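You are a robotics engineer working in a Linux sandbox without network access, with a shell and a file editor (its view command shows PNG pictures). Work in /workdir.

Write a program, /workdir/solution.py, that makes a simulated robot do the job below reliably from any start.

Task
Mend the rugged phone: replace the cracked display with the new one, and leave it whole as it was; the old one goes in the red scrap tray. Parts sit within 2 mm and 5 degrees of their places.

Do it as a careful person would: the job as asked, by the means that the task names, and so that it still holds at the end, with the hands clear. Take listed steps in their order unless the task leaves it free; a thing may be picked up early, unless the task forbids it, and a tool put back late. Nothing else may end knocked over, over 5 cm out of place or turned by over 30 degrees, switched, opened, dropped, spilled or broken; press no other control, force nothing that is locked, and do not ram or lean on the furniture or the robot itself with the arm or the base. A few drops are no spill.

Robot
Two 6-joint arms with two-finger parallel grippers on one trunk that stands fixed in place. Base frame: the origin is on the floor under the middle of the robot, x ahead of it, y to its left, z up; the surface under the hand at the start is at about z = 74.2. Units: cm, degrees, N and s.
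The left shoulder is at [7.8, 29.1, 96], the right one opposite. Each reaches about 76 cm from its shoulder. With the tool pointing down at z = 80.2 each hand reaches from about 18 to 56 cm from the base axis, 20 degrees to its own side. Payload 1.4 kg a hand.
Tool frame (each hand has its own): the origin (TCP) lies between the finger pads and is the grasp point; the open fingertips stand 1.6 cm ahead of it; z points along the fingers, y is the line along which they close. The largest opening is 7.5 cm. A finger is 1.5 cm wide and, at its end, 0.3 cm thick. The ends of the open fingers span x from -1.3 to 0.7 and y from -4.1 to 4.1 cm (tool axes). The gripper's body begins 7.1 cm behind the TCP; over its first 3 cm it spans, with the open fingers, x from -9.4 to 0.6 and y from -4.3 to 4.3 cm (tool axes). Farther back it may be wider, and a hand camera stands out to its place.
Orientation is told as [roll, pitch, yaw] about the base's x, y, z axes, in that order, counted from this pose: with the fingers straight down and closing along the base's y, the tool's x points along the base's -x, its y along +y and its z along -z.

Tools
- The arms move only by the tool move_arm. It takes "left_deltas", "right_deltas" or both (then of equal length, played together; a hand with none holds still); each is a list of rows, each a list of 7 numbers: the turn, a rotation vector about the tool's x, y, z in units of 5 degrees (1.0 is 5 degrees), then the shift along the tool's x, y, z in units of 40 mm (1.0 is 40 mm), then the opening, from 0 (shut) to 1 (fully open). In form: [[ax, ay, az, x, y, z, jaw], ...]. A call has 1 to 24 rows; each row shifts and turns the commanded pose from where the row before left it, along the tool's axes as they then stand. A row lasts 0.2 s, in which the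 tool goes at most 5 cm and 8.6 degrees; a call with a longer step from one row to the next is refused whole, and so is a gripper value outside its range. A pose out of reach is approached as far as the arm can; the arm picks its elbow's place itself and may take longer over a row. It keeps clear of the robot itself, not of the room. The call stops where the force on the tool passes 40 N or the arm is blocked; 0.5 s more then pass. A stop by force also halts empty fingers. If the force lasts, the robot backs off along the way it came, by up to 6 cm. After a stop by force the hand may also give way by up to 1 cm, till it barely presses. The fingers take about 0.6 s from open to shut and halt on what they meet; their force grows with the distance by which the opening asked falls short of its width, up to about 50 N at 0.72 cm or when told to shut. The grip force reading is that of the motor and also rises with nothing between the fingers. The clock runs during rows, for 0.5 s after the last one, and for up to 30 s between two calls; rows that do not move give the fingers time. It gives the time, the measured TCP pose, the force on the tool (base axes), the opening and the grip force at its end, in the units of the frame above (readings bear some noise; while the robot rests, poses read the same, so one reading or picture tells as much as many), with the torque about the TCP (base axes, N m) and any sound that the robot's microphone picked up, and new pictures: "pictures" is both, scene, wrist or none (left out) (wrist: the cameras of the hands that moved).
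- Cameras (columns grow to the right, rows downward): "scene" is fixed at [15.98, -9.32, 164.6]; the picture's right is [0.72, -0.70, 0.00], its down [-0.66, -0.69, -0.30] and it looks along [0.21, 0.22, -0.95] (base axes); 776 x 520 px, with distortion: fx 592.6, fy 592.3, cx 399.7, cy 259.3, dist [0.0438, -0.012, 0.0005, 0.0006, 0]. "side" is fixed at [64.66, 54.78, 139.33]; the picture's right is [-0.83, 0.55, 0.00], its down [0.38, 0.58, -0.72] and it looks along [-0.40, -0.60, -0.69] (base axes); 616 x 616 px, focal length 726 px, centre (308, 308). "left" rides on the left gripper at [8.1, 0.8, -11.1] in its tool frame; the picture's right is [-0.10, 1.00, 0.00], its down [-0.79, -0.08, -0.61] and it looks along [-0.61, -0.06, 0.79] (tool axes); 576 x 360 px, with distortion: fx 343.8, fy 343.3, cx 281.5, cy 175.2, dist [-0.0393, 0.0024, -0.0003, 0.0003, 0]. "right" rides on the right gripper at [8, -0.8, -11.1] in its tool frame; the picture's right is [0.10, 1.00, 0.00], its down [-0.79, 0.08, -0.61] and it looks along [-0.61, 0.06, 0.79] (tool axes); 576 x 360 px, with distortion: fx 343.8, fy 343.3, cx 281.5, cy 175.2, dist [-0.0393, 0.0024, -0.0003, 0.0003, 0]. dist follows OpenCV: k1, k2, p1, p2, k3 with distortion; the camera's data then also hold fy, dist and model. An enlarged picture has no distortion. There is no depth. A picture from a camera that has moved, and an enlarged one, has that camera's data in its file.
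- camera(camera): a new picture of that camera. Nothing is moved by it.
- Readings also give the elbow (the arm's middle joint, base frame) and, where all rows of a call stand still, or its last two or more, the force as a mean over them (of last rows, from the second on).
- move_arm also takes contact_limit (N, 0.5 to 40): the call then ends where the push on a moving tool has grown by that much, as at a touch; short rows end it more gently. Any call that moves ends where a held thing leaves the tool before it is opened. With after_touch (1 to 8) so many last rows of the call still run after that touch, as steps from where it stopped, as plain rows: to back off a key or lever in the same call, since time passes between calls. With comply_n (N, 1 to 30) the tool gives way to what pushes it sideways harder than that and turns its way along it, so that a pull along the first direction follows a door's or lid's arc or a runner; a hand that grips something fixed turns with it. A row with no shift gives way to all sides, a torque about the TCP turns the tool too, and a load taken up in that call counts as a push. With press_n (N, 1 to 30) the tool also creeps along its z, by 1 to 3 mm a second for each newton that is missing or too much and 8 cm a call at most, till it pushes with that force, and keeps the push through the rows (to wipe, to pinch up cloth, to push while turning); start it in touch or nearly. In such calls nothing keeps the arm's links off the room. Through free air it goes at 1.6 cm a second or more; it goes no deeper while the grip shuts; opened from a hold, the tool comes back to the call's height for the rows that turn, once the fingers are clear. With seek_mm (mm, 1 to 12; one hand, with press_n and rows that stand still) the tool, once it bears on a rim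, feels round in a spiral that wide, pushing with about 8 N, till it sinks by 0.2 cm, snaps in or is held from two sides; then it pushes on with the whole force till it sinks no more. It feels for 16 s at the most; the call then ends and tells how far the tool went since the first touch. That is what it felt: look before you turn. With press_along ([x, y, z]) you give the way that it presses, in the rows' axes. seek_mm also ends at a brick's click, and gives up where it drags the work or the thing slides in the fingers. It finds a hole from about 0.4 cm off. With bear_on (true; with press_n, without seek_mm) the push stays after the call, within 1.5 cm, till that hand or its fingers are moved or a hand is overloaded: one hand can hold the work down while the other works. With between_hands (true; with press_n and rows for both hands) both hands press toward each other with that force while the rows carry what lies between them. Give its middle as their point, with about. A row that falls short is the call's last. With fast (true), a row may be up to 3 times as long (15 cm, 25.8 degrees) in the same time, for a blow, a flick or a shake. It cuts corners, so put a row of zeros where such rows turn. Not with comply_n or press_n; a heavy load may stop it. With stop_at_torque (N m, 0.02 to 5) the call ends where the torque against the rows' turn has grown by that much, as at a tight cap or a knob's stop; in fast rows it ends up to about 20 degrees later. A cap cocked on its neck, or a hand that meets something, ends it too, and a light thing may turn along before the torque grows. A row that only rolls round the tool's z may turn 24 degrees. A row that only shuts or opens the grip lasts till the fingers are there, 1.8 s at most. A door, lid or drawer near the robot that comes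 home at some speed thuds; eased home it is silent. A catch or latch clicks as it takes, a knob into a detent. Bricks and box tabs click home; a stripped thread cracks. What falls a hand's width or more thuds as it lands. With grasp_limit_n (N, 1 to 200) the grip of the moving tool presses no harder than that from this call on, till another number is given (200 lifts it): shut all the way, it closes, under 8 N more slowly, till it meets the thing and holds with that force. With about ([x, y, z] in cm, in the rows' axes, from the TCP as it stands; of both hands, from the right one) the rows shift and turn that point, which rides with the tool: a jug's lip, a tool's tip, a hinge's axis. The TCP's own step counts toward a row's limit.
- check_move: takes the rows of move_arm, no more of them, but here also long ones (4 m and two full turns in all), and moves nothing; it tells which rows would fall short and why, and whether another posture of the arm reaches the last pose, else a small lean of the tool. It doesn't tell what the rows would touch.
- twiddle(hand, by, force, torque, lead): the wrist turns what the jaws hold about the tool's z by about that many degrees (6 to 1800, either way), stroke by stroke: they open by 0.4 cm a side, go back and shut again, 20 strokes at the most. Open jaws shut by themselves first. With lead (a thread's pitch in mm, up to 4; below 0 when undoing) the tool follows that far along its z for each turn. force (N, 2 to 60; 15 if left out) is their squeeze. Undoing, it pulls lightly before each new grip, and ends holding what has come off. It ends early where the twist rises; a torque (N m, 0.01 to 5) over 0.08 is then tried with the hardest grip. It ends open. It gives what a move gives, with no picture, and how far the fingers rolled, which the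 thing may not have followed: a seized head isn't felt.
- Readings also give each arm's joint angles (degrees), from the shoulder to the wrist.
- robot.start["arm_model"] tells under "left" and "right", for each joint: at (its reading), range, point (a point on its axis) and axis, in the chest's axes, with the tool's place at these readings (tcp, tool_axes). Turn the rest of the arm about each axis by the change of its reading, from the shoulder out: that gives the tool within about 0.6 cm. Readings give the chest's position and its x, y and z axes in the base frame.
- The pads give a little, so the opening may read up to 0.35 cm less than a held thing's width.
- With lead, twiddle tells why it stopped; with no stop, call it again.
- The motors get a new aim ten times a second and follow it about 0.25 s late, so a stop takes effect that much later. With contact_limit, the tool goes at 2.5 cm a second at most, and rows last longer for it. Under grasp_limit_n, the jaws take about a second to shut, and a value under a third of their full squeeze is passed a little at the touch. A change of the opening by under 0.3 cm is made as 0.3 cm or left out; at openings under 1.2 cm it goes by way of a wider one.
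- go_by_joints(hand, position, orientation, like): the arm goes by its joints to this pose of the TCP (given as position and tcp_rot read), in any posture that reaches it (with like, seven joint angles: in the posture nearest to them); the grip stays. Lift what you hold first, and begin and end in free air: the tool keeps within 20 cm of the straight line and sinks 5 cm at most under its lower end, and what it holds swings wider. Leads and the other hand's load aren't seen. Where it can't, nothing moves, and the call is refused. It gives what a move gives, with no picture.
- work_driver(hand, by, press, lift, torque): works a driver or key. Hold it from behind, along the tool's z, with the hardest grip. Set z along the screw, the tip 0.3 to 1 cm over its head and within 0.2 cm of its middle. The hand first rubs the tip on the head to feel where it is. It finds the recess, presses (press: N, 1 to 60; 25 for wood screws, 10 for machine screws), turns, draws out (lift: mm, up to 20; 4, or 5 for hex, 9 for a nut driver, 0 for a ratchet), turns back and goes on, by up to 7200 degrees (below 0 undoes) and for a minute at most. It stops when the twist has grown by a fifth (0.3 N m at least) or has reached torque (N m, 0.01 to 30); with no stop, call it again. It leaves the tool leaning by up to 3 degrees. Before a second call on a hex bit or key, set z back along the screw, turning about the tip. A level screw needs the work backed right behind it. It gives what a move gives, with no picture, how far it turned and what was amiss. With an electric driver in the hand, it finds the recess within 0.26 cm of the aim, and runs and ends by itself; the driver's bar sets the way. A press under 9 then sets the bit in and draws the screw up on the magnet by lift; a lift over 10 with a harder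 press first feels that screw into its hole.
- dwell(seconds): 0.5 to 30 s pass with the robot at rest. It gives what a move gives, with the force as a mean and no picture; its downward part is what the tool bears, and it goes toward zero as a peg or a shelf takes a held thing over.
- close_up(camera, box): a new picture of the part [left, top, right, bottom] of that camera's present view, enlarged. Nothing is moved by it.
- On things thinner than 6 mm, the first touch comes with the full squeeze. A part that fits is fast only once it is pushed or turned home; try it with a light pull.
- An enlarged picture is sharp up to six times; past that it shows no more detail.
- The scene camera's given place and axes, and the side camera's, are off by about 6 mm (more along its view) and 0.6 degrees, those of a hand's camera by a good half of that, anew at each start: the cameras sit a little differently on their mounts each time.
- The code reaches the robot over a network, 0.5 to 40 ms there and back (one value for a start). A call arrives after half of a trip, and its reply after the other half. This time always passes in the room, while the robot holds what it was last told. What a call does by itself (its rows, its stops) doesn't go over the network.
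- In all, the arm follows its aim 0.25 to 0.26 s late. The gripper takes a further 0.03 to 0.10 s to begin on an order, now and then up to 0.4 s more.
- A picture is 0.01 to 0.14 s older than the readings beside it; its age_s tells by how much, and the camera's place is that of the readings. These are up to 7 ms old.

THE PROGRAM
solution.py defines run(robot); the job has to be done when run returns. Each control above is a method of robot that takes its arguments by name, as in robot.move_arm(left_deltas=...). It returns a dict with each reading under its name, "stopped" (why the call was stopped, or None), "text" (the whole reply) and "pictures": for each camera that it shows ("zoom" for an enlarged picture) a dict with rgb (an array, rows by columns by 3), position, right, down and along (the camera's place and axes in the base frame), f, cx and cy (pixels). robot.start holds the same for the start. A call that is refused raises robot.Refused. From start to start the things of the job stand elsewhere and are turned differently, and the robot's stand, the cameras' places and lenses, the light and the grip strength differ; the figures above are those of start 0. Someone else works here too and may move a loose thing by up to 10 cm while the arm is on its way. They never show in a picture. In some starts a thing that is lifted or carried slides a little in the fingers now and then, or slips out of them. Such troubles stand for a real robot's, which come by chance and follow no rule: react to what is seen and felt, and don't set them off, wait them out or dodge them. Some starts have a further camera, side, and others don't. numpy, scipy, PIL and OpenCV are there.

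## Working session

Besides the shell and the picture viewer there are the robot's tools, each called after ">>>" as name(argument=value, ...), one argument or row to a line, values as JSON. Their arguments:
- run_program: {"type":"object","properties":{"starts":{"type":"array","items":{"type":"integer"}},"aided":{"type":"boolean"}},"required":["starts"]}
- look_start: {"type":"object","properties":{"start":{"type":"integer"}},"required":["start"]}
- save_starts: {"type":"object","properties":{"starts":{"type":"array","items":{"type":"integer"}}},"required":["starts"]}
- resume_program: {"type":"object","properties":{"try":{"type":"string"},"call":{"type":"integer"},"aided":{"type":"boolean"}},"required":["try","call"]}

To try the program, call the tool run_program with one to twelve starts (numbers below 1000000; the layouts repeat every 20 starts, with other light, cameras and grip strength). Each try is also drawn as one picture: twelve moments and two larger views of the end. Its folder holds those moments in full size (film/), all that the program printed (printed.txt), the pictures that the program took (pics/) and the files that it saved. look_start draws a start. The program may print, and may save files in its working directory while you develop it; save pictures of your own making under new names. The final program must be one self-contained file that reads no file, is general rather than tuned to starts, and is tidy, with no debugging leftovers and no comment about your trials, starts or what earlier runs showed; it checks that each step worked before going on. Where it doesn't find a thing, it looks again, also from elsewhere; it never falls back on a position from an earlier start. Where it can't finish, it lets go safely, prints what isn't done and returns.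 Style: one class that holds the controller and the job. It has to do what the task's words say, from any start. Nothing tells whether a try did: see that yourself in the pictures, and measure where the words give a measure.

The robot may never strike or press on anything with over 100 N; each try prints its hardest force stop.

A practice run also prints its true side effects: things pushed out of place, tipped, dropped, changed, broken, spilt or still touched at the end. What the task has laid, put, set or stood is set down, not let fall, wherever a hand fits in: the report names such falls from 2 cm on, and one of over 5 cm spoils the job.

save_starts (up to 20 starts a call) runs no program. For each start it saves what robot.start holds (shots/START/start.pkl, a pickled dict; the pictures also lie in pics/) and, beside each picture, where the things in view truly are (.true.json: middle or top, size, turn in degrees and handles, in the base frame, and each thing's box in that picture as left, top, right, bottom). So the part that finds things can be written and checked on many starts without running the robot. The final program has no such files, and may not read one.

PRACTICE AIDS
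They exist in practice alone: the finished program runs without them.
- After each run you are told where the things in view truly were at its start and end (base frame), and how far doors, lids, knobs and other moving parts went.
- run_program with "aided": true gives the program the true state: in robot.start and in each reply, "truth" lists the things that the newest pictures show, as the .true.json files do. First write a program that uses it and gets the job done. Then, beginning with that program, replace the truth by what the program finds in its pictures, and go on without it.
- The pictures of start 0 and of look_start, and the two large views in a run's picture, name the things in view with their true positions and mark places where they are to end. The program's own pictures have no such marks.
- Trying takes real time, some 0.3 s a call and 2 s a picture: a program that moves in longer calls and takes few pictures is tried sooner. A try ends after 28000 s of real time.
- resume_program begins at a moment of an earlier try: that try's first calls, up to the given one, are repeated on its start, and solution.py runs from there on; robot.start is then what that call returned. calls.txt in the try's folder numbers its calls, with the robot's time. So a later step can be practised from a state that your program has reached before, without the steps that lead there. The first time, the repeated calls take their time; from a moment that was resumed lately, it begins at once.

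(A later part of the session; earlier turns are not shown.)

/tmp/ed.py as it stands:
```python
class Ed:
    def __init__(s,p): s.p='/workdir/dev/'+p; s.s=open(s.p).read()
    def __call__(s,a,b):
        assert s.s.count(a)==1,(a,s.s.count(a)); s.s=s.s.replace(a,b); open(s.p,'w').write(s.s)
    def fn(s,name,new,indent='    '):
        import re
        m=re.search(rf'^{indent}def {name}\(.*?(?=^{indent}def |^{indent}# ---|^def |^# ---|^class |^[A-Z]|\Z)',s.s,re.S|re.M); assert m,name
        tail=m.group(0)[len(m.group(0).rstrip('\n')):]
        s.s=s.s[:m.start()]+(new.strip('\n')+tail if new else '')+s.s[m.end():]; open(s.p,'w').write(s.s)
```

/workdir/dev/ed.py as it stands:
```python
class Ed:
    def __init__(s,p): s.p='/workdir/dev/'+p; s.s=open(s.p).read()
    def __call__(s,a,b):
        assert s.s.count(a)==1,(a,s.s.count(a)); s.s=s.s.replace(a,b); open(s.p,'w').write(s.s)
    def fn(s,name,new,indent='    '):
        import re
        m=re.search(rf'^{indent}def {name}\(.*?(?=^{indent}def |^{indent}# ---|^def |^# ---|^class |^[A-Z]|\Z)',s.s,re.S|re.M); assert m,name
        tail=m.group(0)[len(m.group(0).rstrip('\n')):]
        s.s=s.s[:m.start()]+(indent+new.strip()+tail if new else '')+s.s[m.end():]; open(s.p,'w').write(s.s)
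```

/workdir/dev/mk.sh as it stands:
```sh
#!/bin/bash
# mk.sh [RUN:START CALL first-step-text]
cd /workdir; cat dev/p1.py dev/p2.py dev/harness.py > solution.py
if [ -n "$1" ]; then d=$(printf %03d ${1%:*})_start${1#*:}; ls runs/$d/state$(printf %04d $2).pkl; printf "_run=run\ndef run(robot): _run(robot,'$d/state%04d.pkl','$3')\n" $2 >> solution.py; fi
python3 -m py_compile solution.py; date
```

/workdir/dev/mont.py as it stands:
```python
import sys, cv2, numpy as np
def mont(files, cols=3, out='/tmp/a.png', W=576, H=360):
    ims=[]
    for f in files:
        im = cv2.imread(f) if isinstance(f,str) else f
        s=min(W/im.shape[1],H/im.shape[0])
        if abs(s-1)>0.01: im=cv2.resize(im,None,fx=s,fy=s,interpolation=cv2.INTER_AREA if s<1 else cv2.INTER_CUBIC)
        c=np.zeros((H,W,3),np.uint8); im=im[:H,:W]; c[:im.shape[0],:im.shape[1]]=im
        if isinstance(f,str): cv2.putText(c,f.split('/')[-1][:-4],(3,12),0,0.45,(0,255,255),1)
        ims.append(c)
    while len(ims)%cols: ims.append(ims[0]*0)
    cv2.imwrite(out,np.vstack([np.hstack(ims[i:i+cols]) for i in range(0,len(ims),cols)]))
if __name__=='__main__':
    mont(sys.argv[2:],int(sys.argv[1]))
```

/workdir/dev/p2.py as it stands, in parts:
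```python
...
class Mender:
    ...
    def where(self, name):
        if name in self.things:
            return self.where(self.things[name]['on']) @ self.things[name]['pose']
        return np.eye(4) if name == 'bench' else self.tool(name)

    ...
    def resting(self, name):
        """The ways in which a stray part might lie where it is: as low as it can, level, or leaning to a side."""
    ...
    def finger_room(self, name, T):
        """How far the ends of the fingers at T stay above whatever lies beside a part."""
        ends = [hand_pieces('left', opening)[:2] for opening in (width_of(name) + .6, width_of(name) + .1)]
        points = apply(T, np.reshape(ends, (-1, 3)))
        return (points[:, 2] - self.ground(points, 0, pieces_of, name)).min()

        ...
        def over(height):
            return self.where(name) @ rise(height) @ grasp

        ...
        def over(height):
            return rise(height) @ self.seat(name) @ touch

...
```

```bash
cd /workdir; grep " see " runs/067_start128/dev.txt | awk -F'[][]' '$2>=536 && $2<=584' | cut -c1-200; rm -f /tmp/a.png; python3 dev/dv.py 67:128 2 2 542 551 575 584
```

```text
[536]    see l far bra s1.5 0.41 far b[-0.01 -0.84  0.17 -0.66 -0.14  3.62]
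[536]    see l far bra s1.5 0.45 far b[-0.18 -0.89  0.02 -1.34  0.15 -0.19]
[536]    see l far bra s1.5 0.43 far b[-0.18 -0.88  0.07 -1.24  0.34 -0.4 ]
[536]    see l far bra s1.5 0.41 far b[-0.01 -0.84  0.17 -0.66 -0.14  3.62]
[536]    see l far bra s1.5 0.45 far b[-0.18 -0.89  0.02 -1.34  0.15 -0.19]
[536]    see l far bra s1.5 0.43 far b[-0.18 -0.88  0.07 -1.24  0.34 -0.4 ]
[536]    see l far bra s1.5 0.80 far b[-0.2  -0.91 -0.46 -3.52  3.34  2.1 ]
[536]    see l far bra s1.5 0.54 far b[-0.18 -0.92 -0.48 -2.48  2.15  3.13]
[536]    see l far bra s1.5 0.64 far b[-0.17 -0.92 -0.49 -2.76  2.31  3.03]
[536]    see l far bra s1.5 0.85 far b[-0.47 -0.33 -1.31  3.52  5.54 -9.45]
[536]    see l far bra s1.5 0.52 far b[-0.61 -0.52 -0.85  4.88  1.23 -4.43]
[536]    see l far bra s1.5 0.70 far b[-0.82 -0.54 -0.77  7.13  5.33 -7.48]
[536]    see l far bra s1.5 0.14 far b[-0.95 -0.36 -0.03 -3.29 -0.88  4.43]
[536]    see l far bra s1.5 0.13 far b[-0.91 -0.53 -0.28 -1.18 -0.13  1.34]
[536]    see l far bra s1.5 0.13 far b[-0.92  0.12 -0.53 -1.71 -0.37 -1.37]
[542]    see l fixture s2 0.91 slack[ 0.02  0.09 -0.62  1.28 -0.31  0.13]
[542]    see l far bra s2 0.60 far b[-0.2   0.15 -0.11  0.02  1.49  0.12]
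[542]    see l far bra s2 0.54 far b[-0.17  0.15 -0.16  0.08  0.15  0.15]
[542]    see l far bra s2 0.62 far b[-0.18  0.14 -0.14 -0.06  0.32  0.09]
[542]    see l far bra s2 0.67 far b[-0.04  0.14 -0.11 -3.5   1.13  2.75]
[542]    see l far bra s2 0.78 far b[ 0.24  0.29 -0.6   0.09 -3.    4.8 ]
[542]    see l far bra s2 0.61 far b[-0.02  0.12 -0.14 -5.17  0.09  1.81]
[542]    see l far bra s2 0.66 far b[ -0.11   0.06  -0.22 -16.73   2.91   4.41]
[542]    see l far bra s2 0.27 far b[-0.48  0.01 -0.21 -1.08  2.43  0.19]
[542]    see l far bra s2 0.28 far b[-0.48  0.   -0.2  -1.1   2.13  0.18]
[542]    see l far bra s2 0.58 far b[-0.24  0.18 -0.14  2.24  2.69 -0.6 ]
[542]    see l far bra s2 0.55 far b[-0.23  0.16 -0.15  2.31  0.96 -0.63]
[542]    see l far bra s2 0.62 far b[-0.24  0.15 -0.14  2.41  1.41 -0.51]
[542]    see l far bra s2 0.16 far b[-1.33  0.07 -0.26 -0.99  0.04  2.  ]
[542]    see l far bra s2 0.22 far b[-0.37  0.48  0.08 -6.77  5.78  1.54]
[542]    see l far bra s2 0.02 far b[ 0.45  0.    0.07 -0.11  1.39  0.04]
[549]    see l fixture s2 0.92 slack[ 0.13 -0.09  0.72 -0.75  0.23 -0.97]
[549]    see l far bra s2 0.67 far b[ 0.26 -0.1   0.56 -0.5   0.42  0.1 ]
[549]    see l far bra s2 0.71 far b[ 0.19 -0.07  0.68 -1.13  1.54 -0.29]
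[549]    see l far bra s2 0.69 far b[ 0.26 -0.1   0.57 -0.47  0.6   0.08]
[549]    see l far bra s2 0.70 far b[ 0.13  0.12  0.13  0.55 -0.33  0.74]
[549]    see l far bra s2 0.71 far b[ 0.15  0.12  0.09 -0.51  0.21  0.01]
[549]    see l far bra s2 0.74 far b[ 0.13  0.12  0.14  0.55 -0.32  0.74]
[549]    see l far bra s2 0.48 far b[ 0.14  0.23  0.06 -9.31  0.76  0.33]
[549]    see l far bra s2 0.70 far b[  0.11   0.18  -0.09 -14.89   0.64   1.12]
[549]    see l far bra s2 0.77 far b[  0.1    0.18  -0.06 -13.84   0.16   1.91]
[549]    see l far bra s2 0.69 far b[ 0.13  0.28 -0.21 10.83 -0.55  0.07]
[549]    see l far bra s2 0.71 far b[ 0.16  0.29 -0.25  9.84  0.23 -0.56]
[549]    see l far bra s2 0.73 far b[ 0.13  0.28 -0.2  10.83 -0.59  0.07]
[549]    see l far bra s2 0.15 far b[ 0.12  0.29 -0.12 -3.61 -1.05  0.55]
[549]    see l far bra s2 0.21 far b[-1.1   1.04 -0.37 -5.7  -3.79  2.03]
[549]    see l far bra s2 0.19 far b[ 0.19 -0.48  0.25  2.77 -0.98 -1.2 ]
[551]    see l fixture s0.6 0.89 slack[ 0.18  0.11 -0.15  0.89  0.32  0.27]
[551]    see l far bra s0.6 0.70 far b[ 0.28 -0.07 -0.21  0.01 -2.7  -0.28]
[551]    see l far bra s0.6 0.71 far b[ 0.28 -0.07 -0.21 -1.66  0.21 -1.34]
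[551]    see l far bra s0.6 0.67 far b[ 0.28 -0.07 -0.21  0.02 -2.8  -0.26]
[551]    see l far bra s0.6 0.72 far b[ 0.28 -0.12 -0.04  1.25 -2.25 -0.43]
[551]    see l far bra s0.6 0.71 far b[ 0.28 -0.11 -0.04 -0.46  0.55 -1.44]
[551]    see l far bra s0.6 0.66 far b[ 0.28 -0.12 -0.03  1.18 -2.49 -0.42]
[551]    see l far bra s0.6 0.73 far b[  0.26  -0.11  -0.23 -11.91  -2.12   0.96]
[551]    see l far bra s0.6 0.71 far b[  0.27  -0.11  -0.24 -13.75   0.79  -0.44]
[551]    see l far bra s0.6 0.69 far b[  0.26  -0.11  -0.23 -11.99  -2.24   0.96]
[551]    see l far bra s0.6 0.66 far b[ 0.27  0.1  -0.45 12.34 -2.39 -1.48]
[551]    see l far bra s0.6 0.72 far b[ 0.27  0.1  -0.45 10.61  0.76 -2.34]
[551]    see l far bra s0.6 0.65 far b[ 0.27  0.1  -0.45 12.34 -2.41 -1.48]
[551]    see l far bra s0.6 0.17 far b[ 0.11  0.08 -0.11 -3.58  0.66  0.89]
[551]    see l far bra s0.6 0.09 far b[-0.22 -0.03  0.   -4.84 -2.33  0.76]
[551]    see l far bra s0.6 0.21 far b[-0.07  0.31 -0.04 -9.5   0.08  0.29]
[569]    see s far bra s1.5 0.82 far b[-0.41 -0.14  1.    0.13 -0.94  4.22]
[569]    see s far bra s1.5 0.40 far b[-0.13 -0.06  0.21 -0.9  -0.92  3.81]
[569]    see s far bra s1.5 0.42 far b[-0.13 -0.06  0.21 -1.08 -0.79  3.75]
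[569]    see s far bra s1.5 0.82 far b[-0.41 -0.14  1.    0.13 -0.94  4.22]
[569]    see s far bra s1.5 0.40 far b[-0.13 -0.06  0.21 -0.9  -0.92  3.81]
[569]    see s far bra s1.5 0.42 far b[-0.13 -0.06  0.21 -1.08 -0.79  3.75]
[569]    see s far bra s1.5 0.82 far b[-0.41 -0.14  1.    0.13 -0.94  4.22]
[569]    see s far bra s1.5 0.40 far b[-0.13 -0.06  0.21 -0.9  -0.92  3.81]
[569]    see s far bra s1.5 0.42 far b[-0.13 -0.06  0.21 -1.08 -0.79  3.75]
[569]    see s far bra s1.5 0.52 far b[-0.38  0.04 -0.13  3.31 -0.87 -4.8 ]
[569]    see s far bra s1.5 0.33 far b[-0.38  0.08 -0.1   1.27 -0.45 -5.65]
[569]    see s far bra s1.5 0.38 far b[-0.38  0.08 -0.1   1.26 -0.46 -5.65]
[569]    see s far bra s1.5 0.24 far b[-0.7   0.1  -0.25 -0.78  0.55  1.52]
[569]    see s far bra s1.5 0.19 far b[-0.04 -0.15  0.09  0.95  0.1   1.74]
[569]    see s far bra s1.5 0.22 far b[-0.03 -0.16  0.07  0.47 -0.56  1.63]
[575]    see l fixture s2 1.00 slack[-0.06  0.28 -0.02  0.98 -0.35  0.24]
[575]    see l far bra s2 1.00 far b[ 0.11 -0.24 -0.21  3.09 -0.31  0.27]
[582]    see l fixture s2 0.96 slack[-0.03 -0.07 -0.09  0.12 -0.27  0.15]
[582]    see l far bra s2 1.00 far b[-0.13 -0.01 -0.07  0.28  0.57 -0.15]
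[584]    see l fixture s0.6 0.90 slack[-0.   -0.07  0.08  0.21 -0.03 -0.07]
[584]    see l far bra s0.6 1.00 far b[ 0.04 -0.    0.05 -0.48 -0.06 -0.35]
```

View /tmp/a.png

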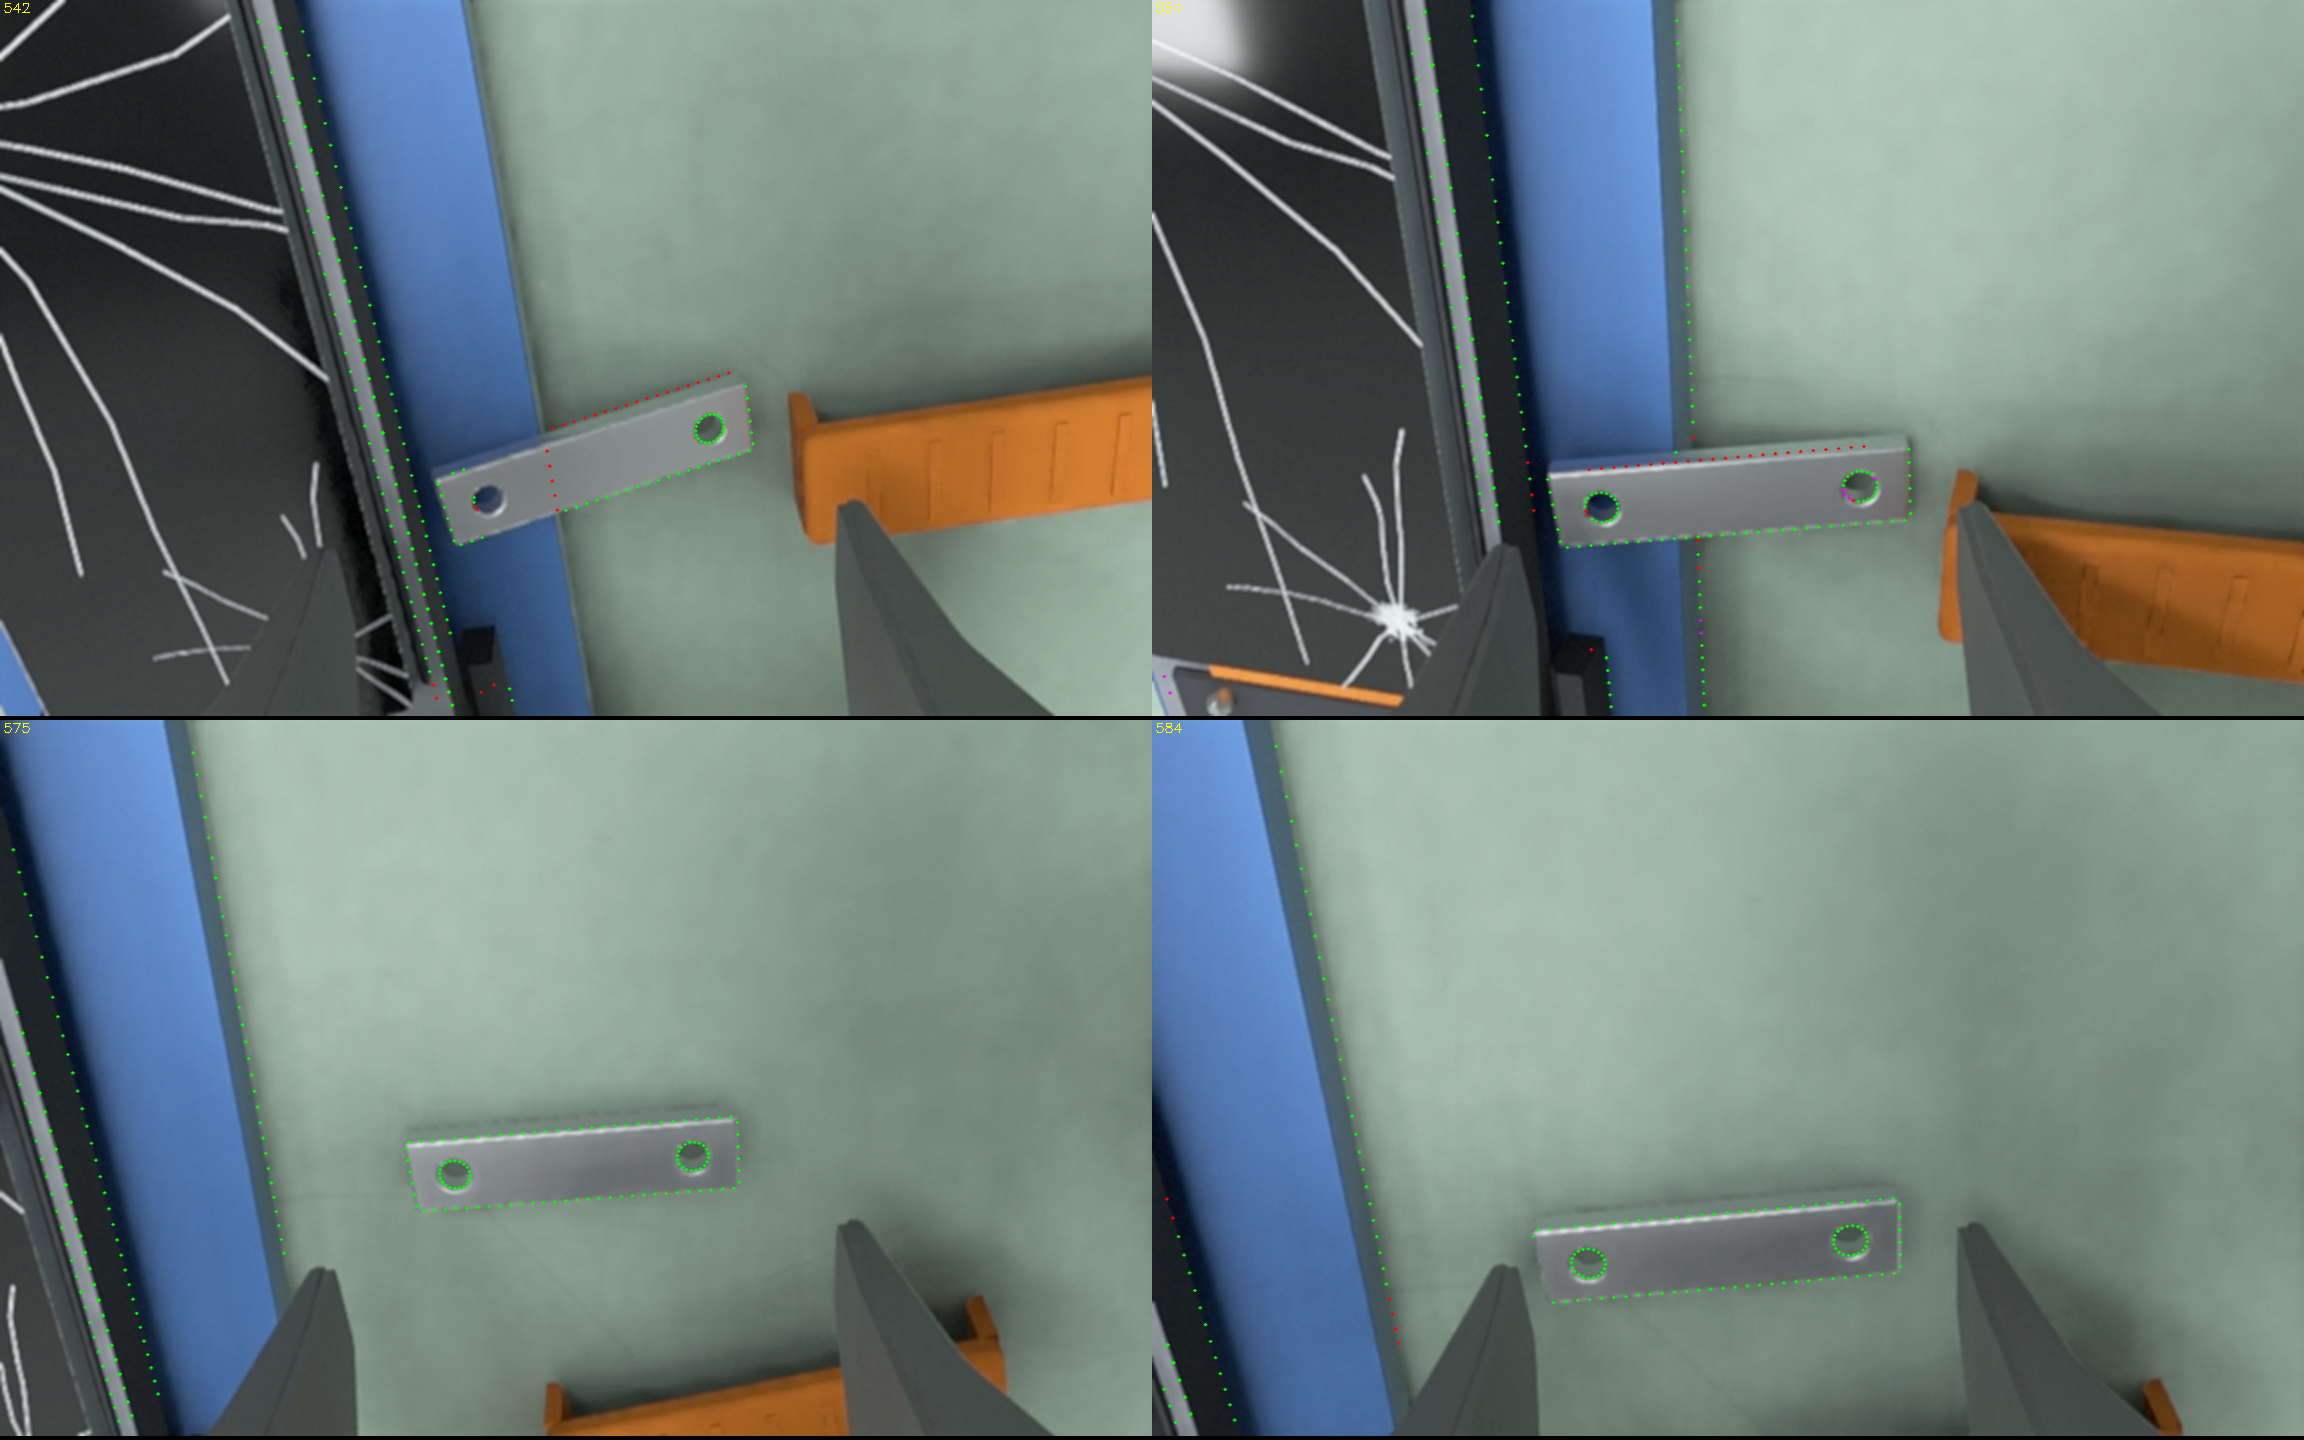

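```bash
cd /workdir/dev; cat > e51.py <<'EOF'
from ed import Ed
e=Ed('p2.py')
e("""        room = self.finger_room(name, over(0)) if stray else 0
""","""        sunk = np.clip((self.resting(name)[0] - self.where(name))[2, 3], 0, .3) if stray else 0
        room = self.finger_room(name, over(sunk)) if stray else 0
""")
EOF
PYTHONPATH=. python3 e51.py; cd ..; dev/mk.sh
```

```text
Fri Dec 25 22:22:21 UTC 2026
```

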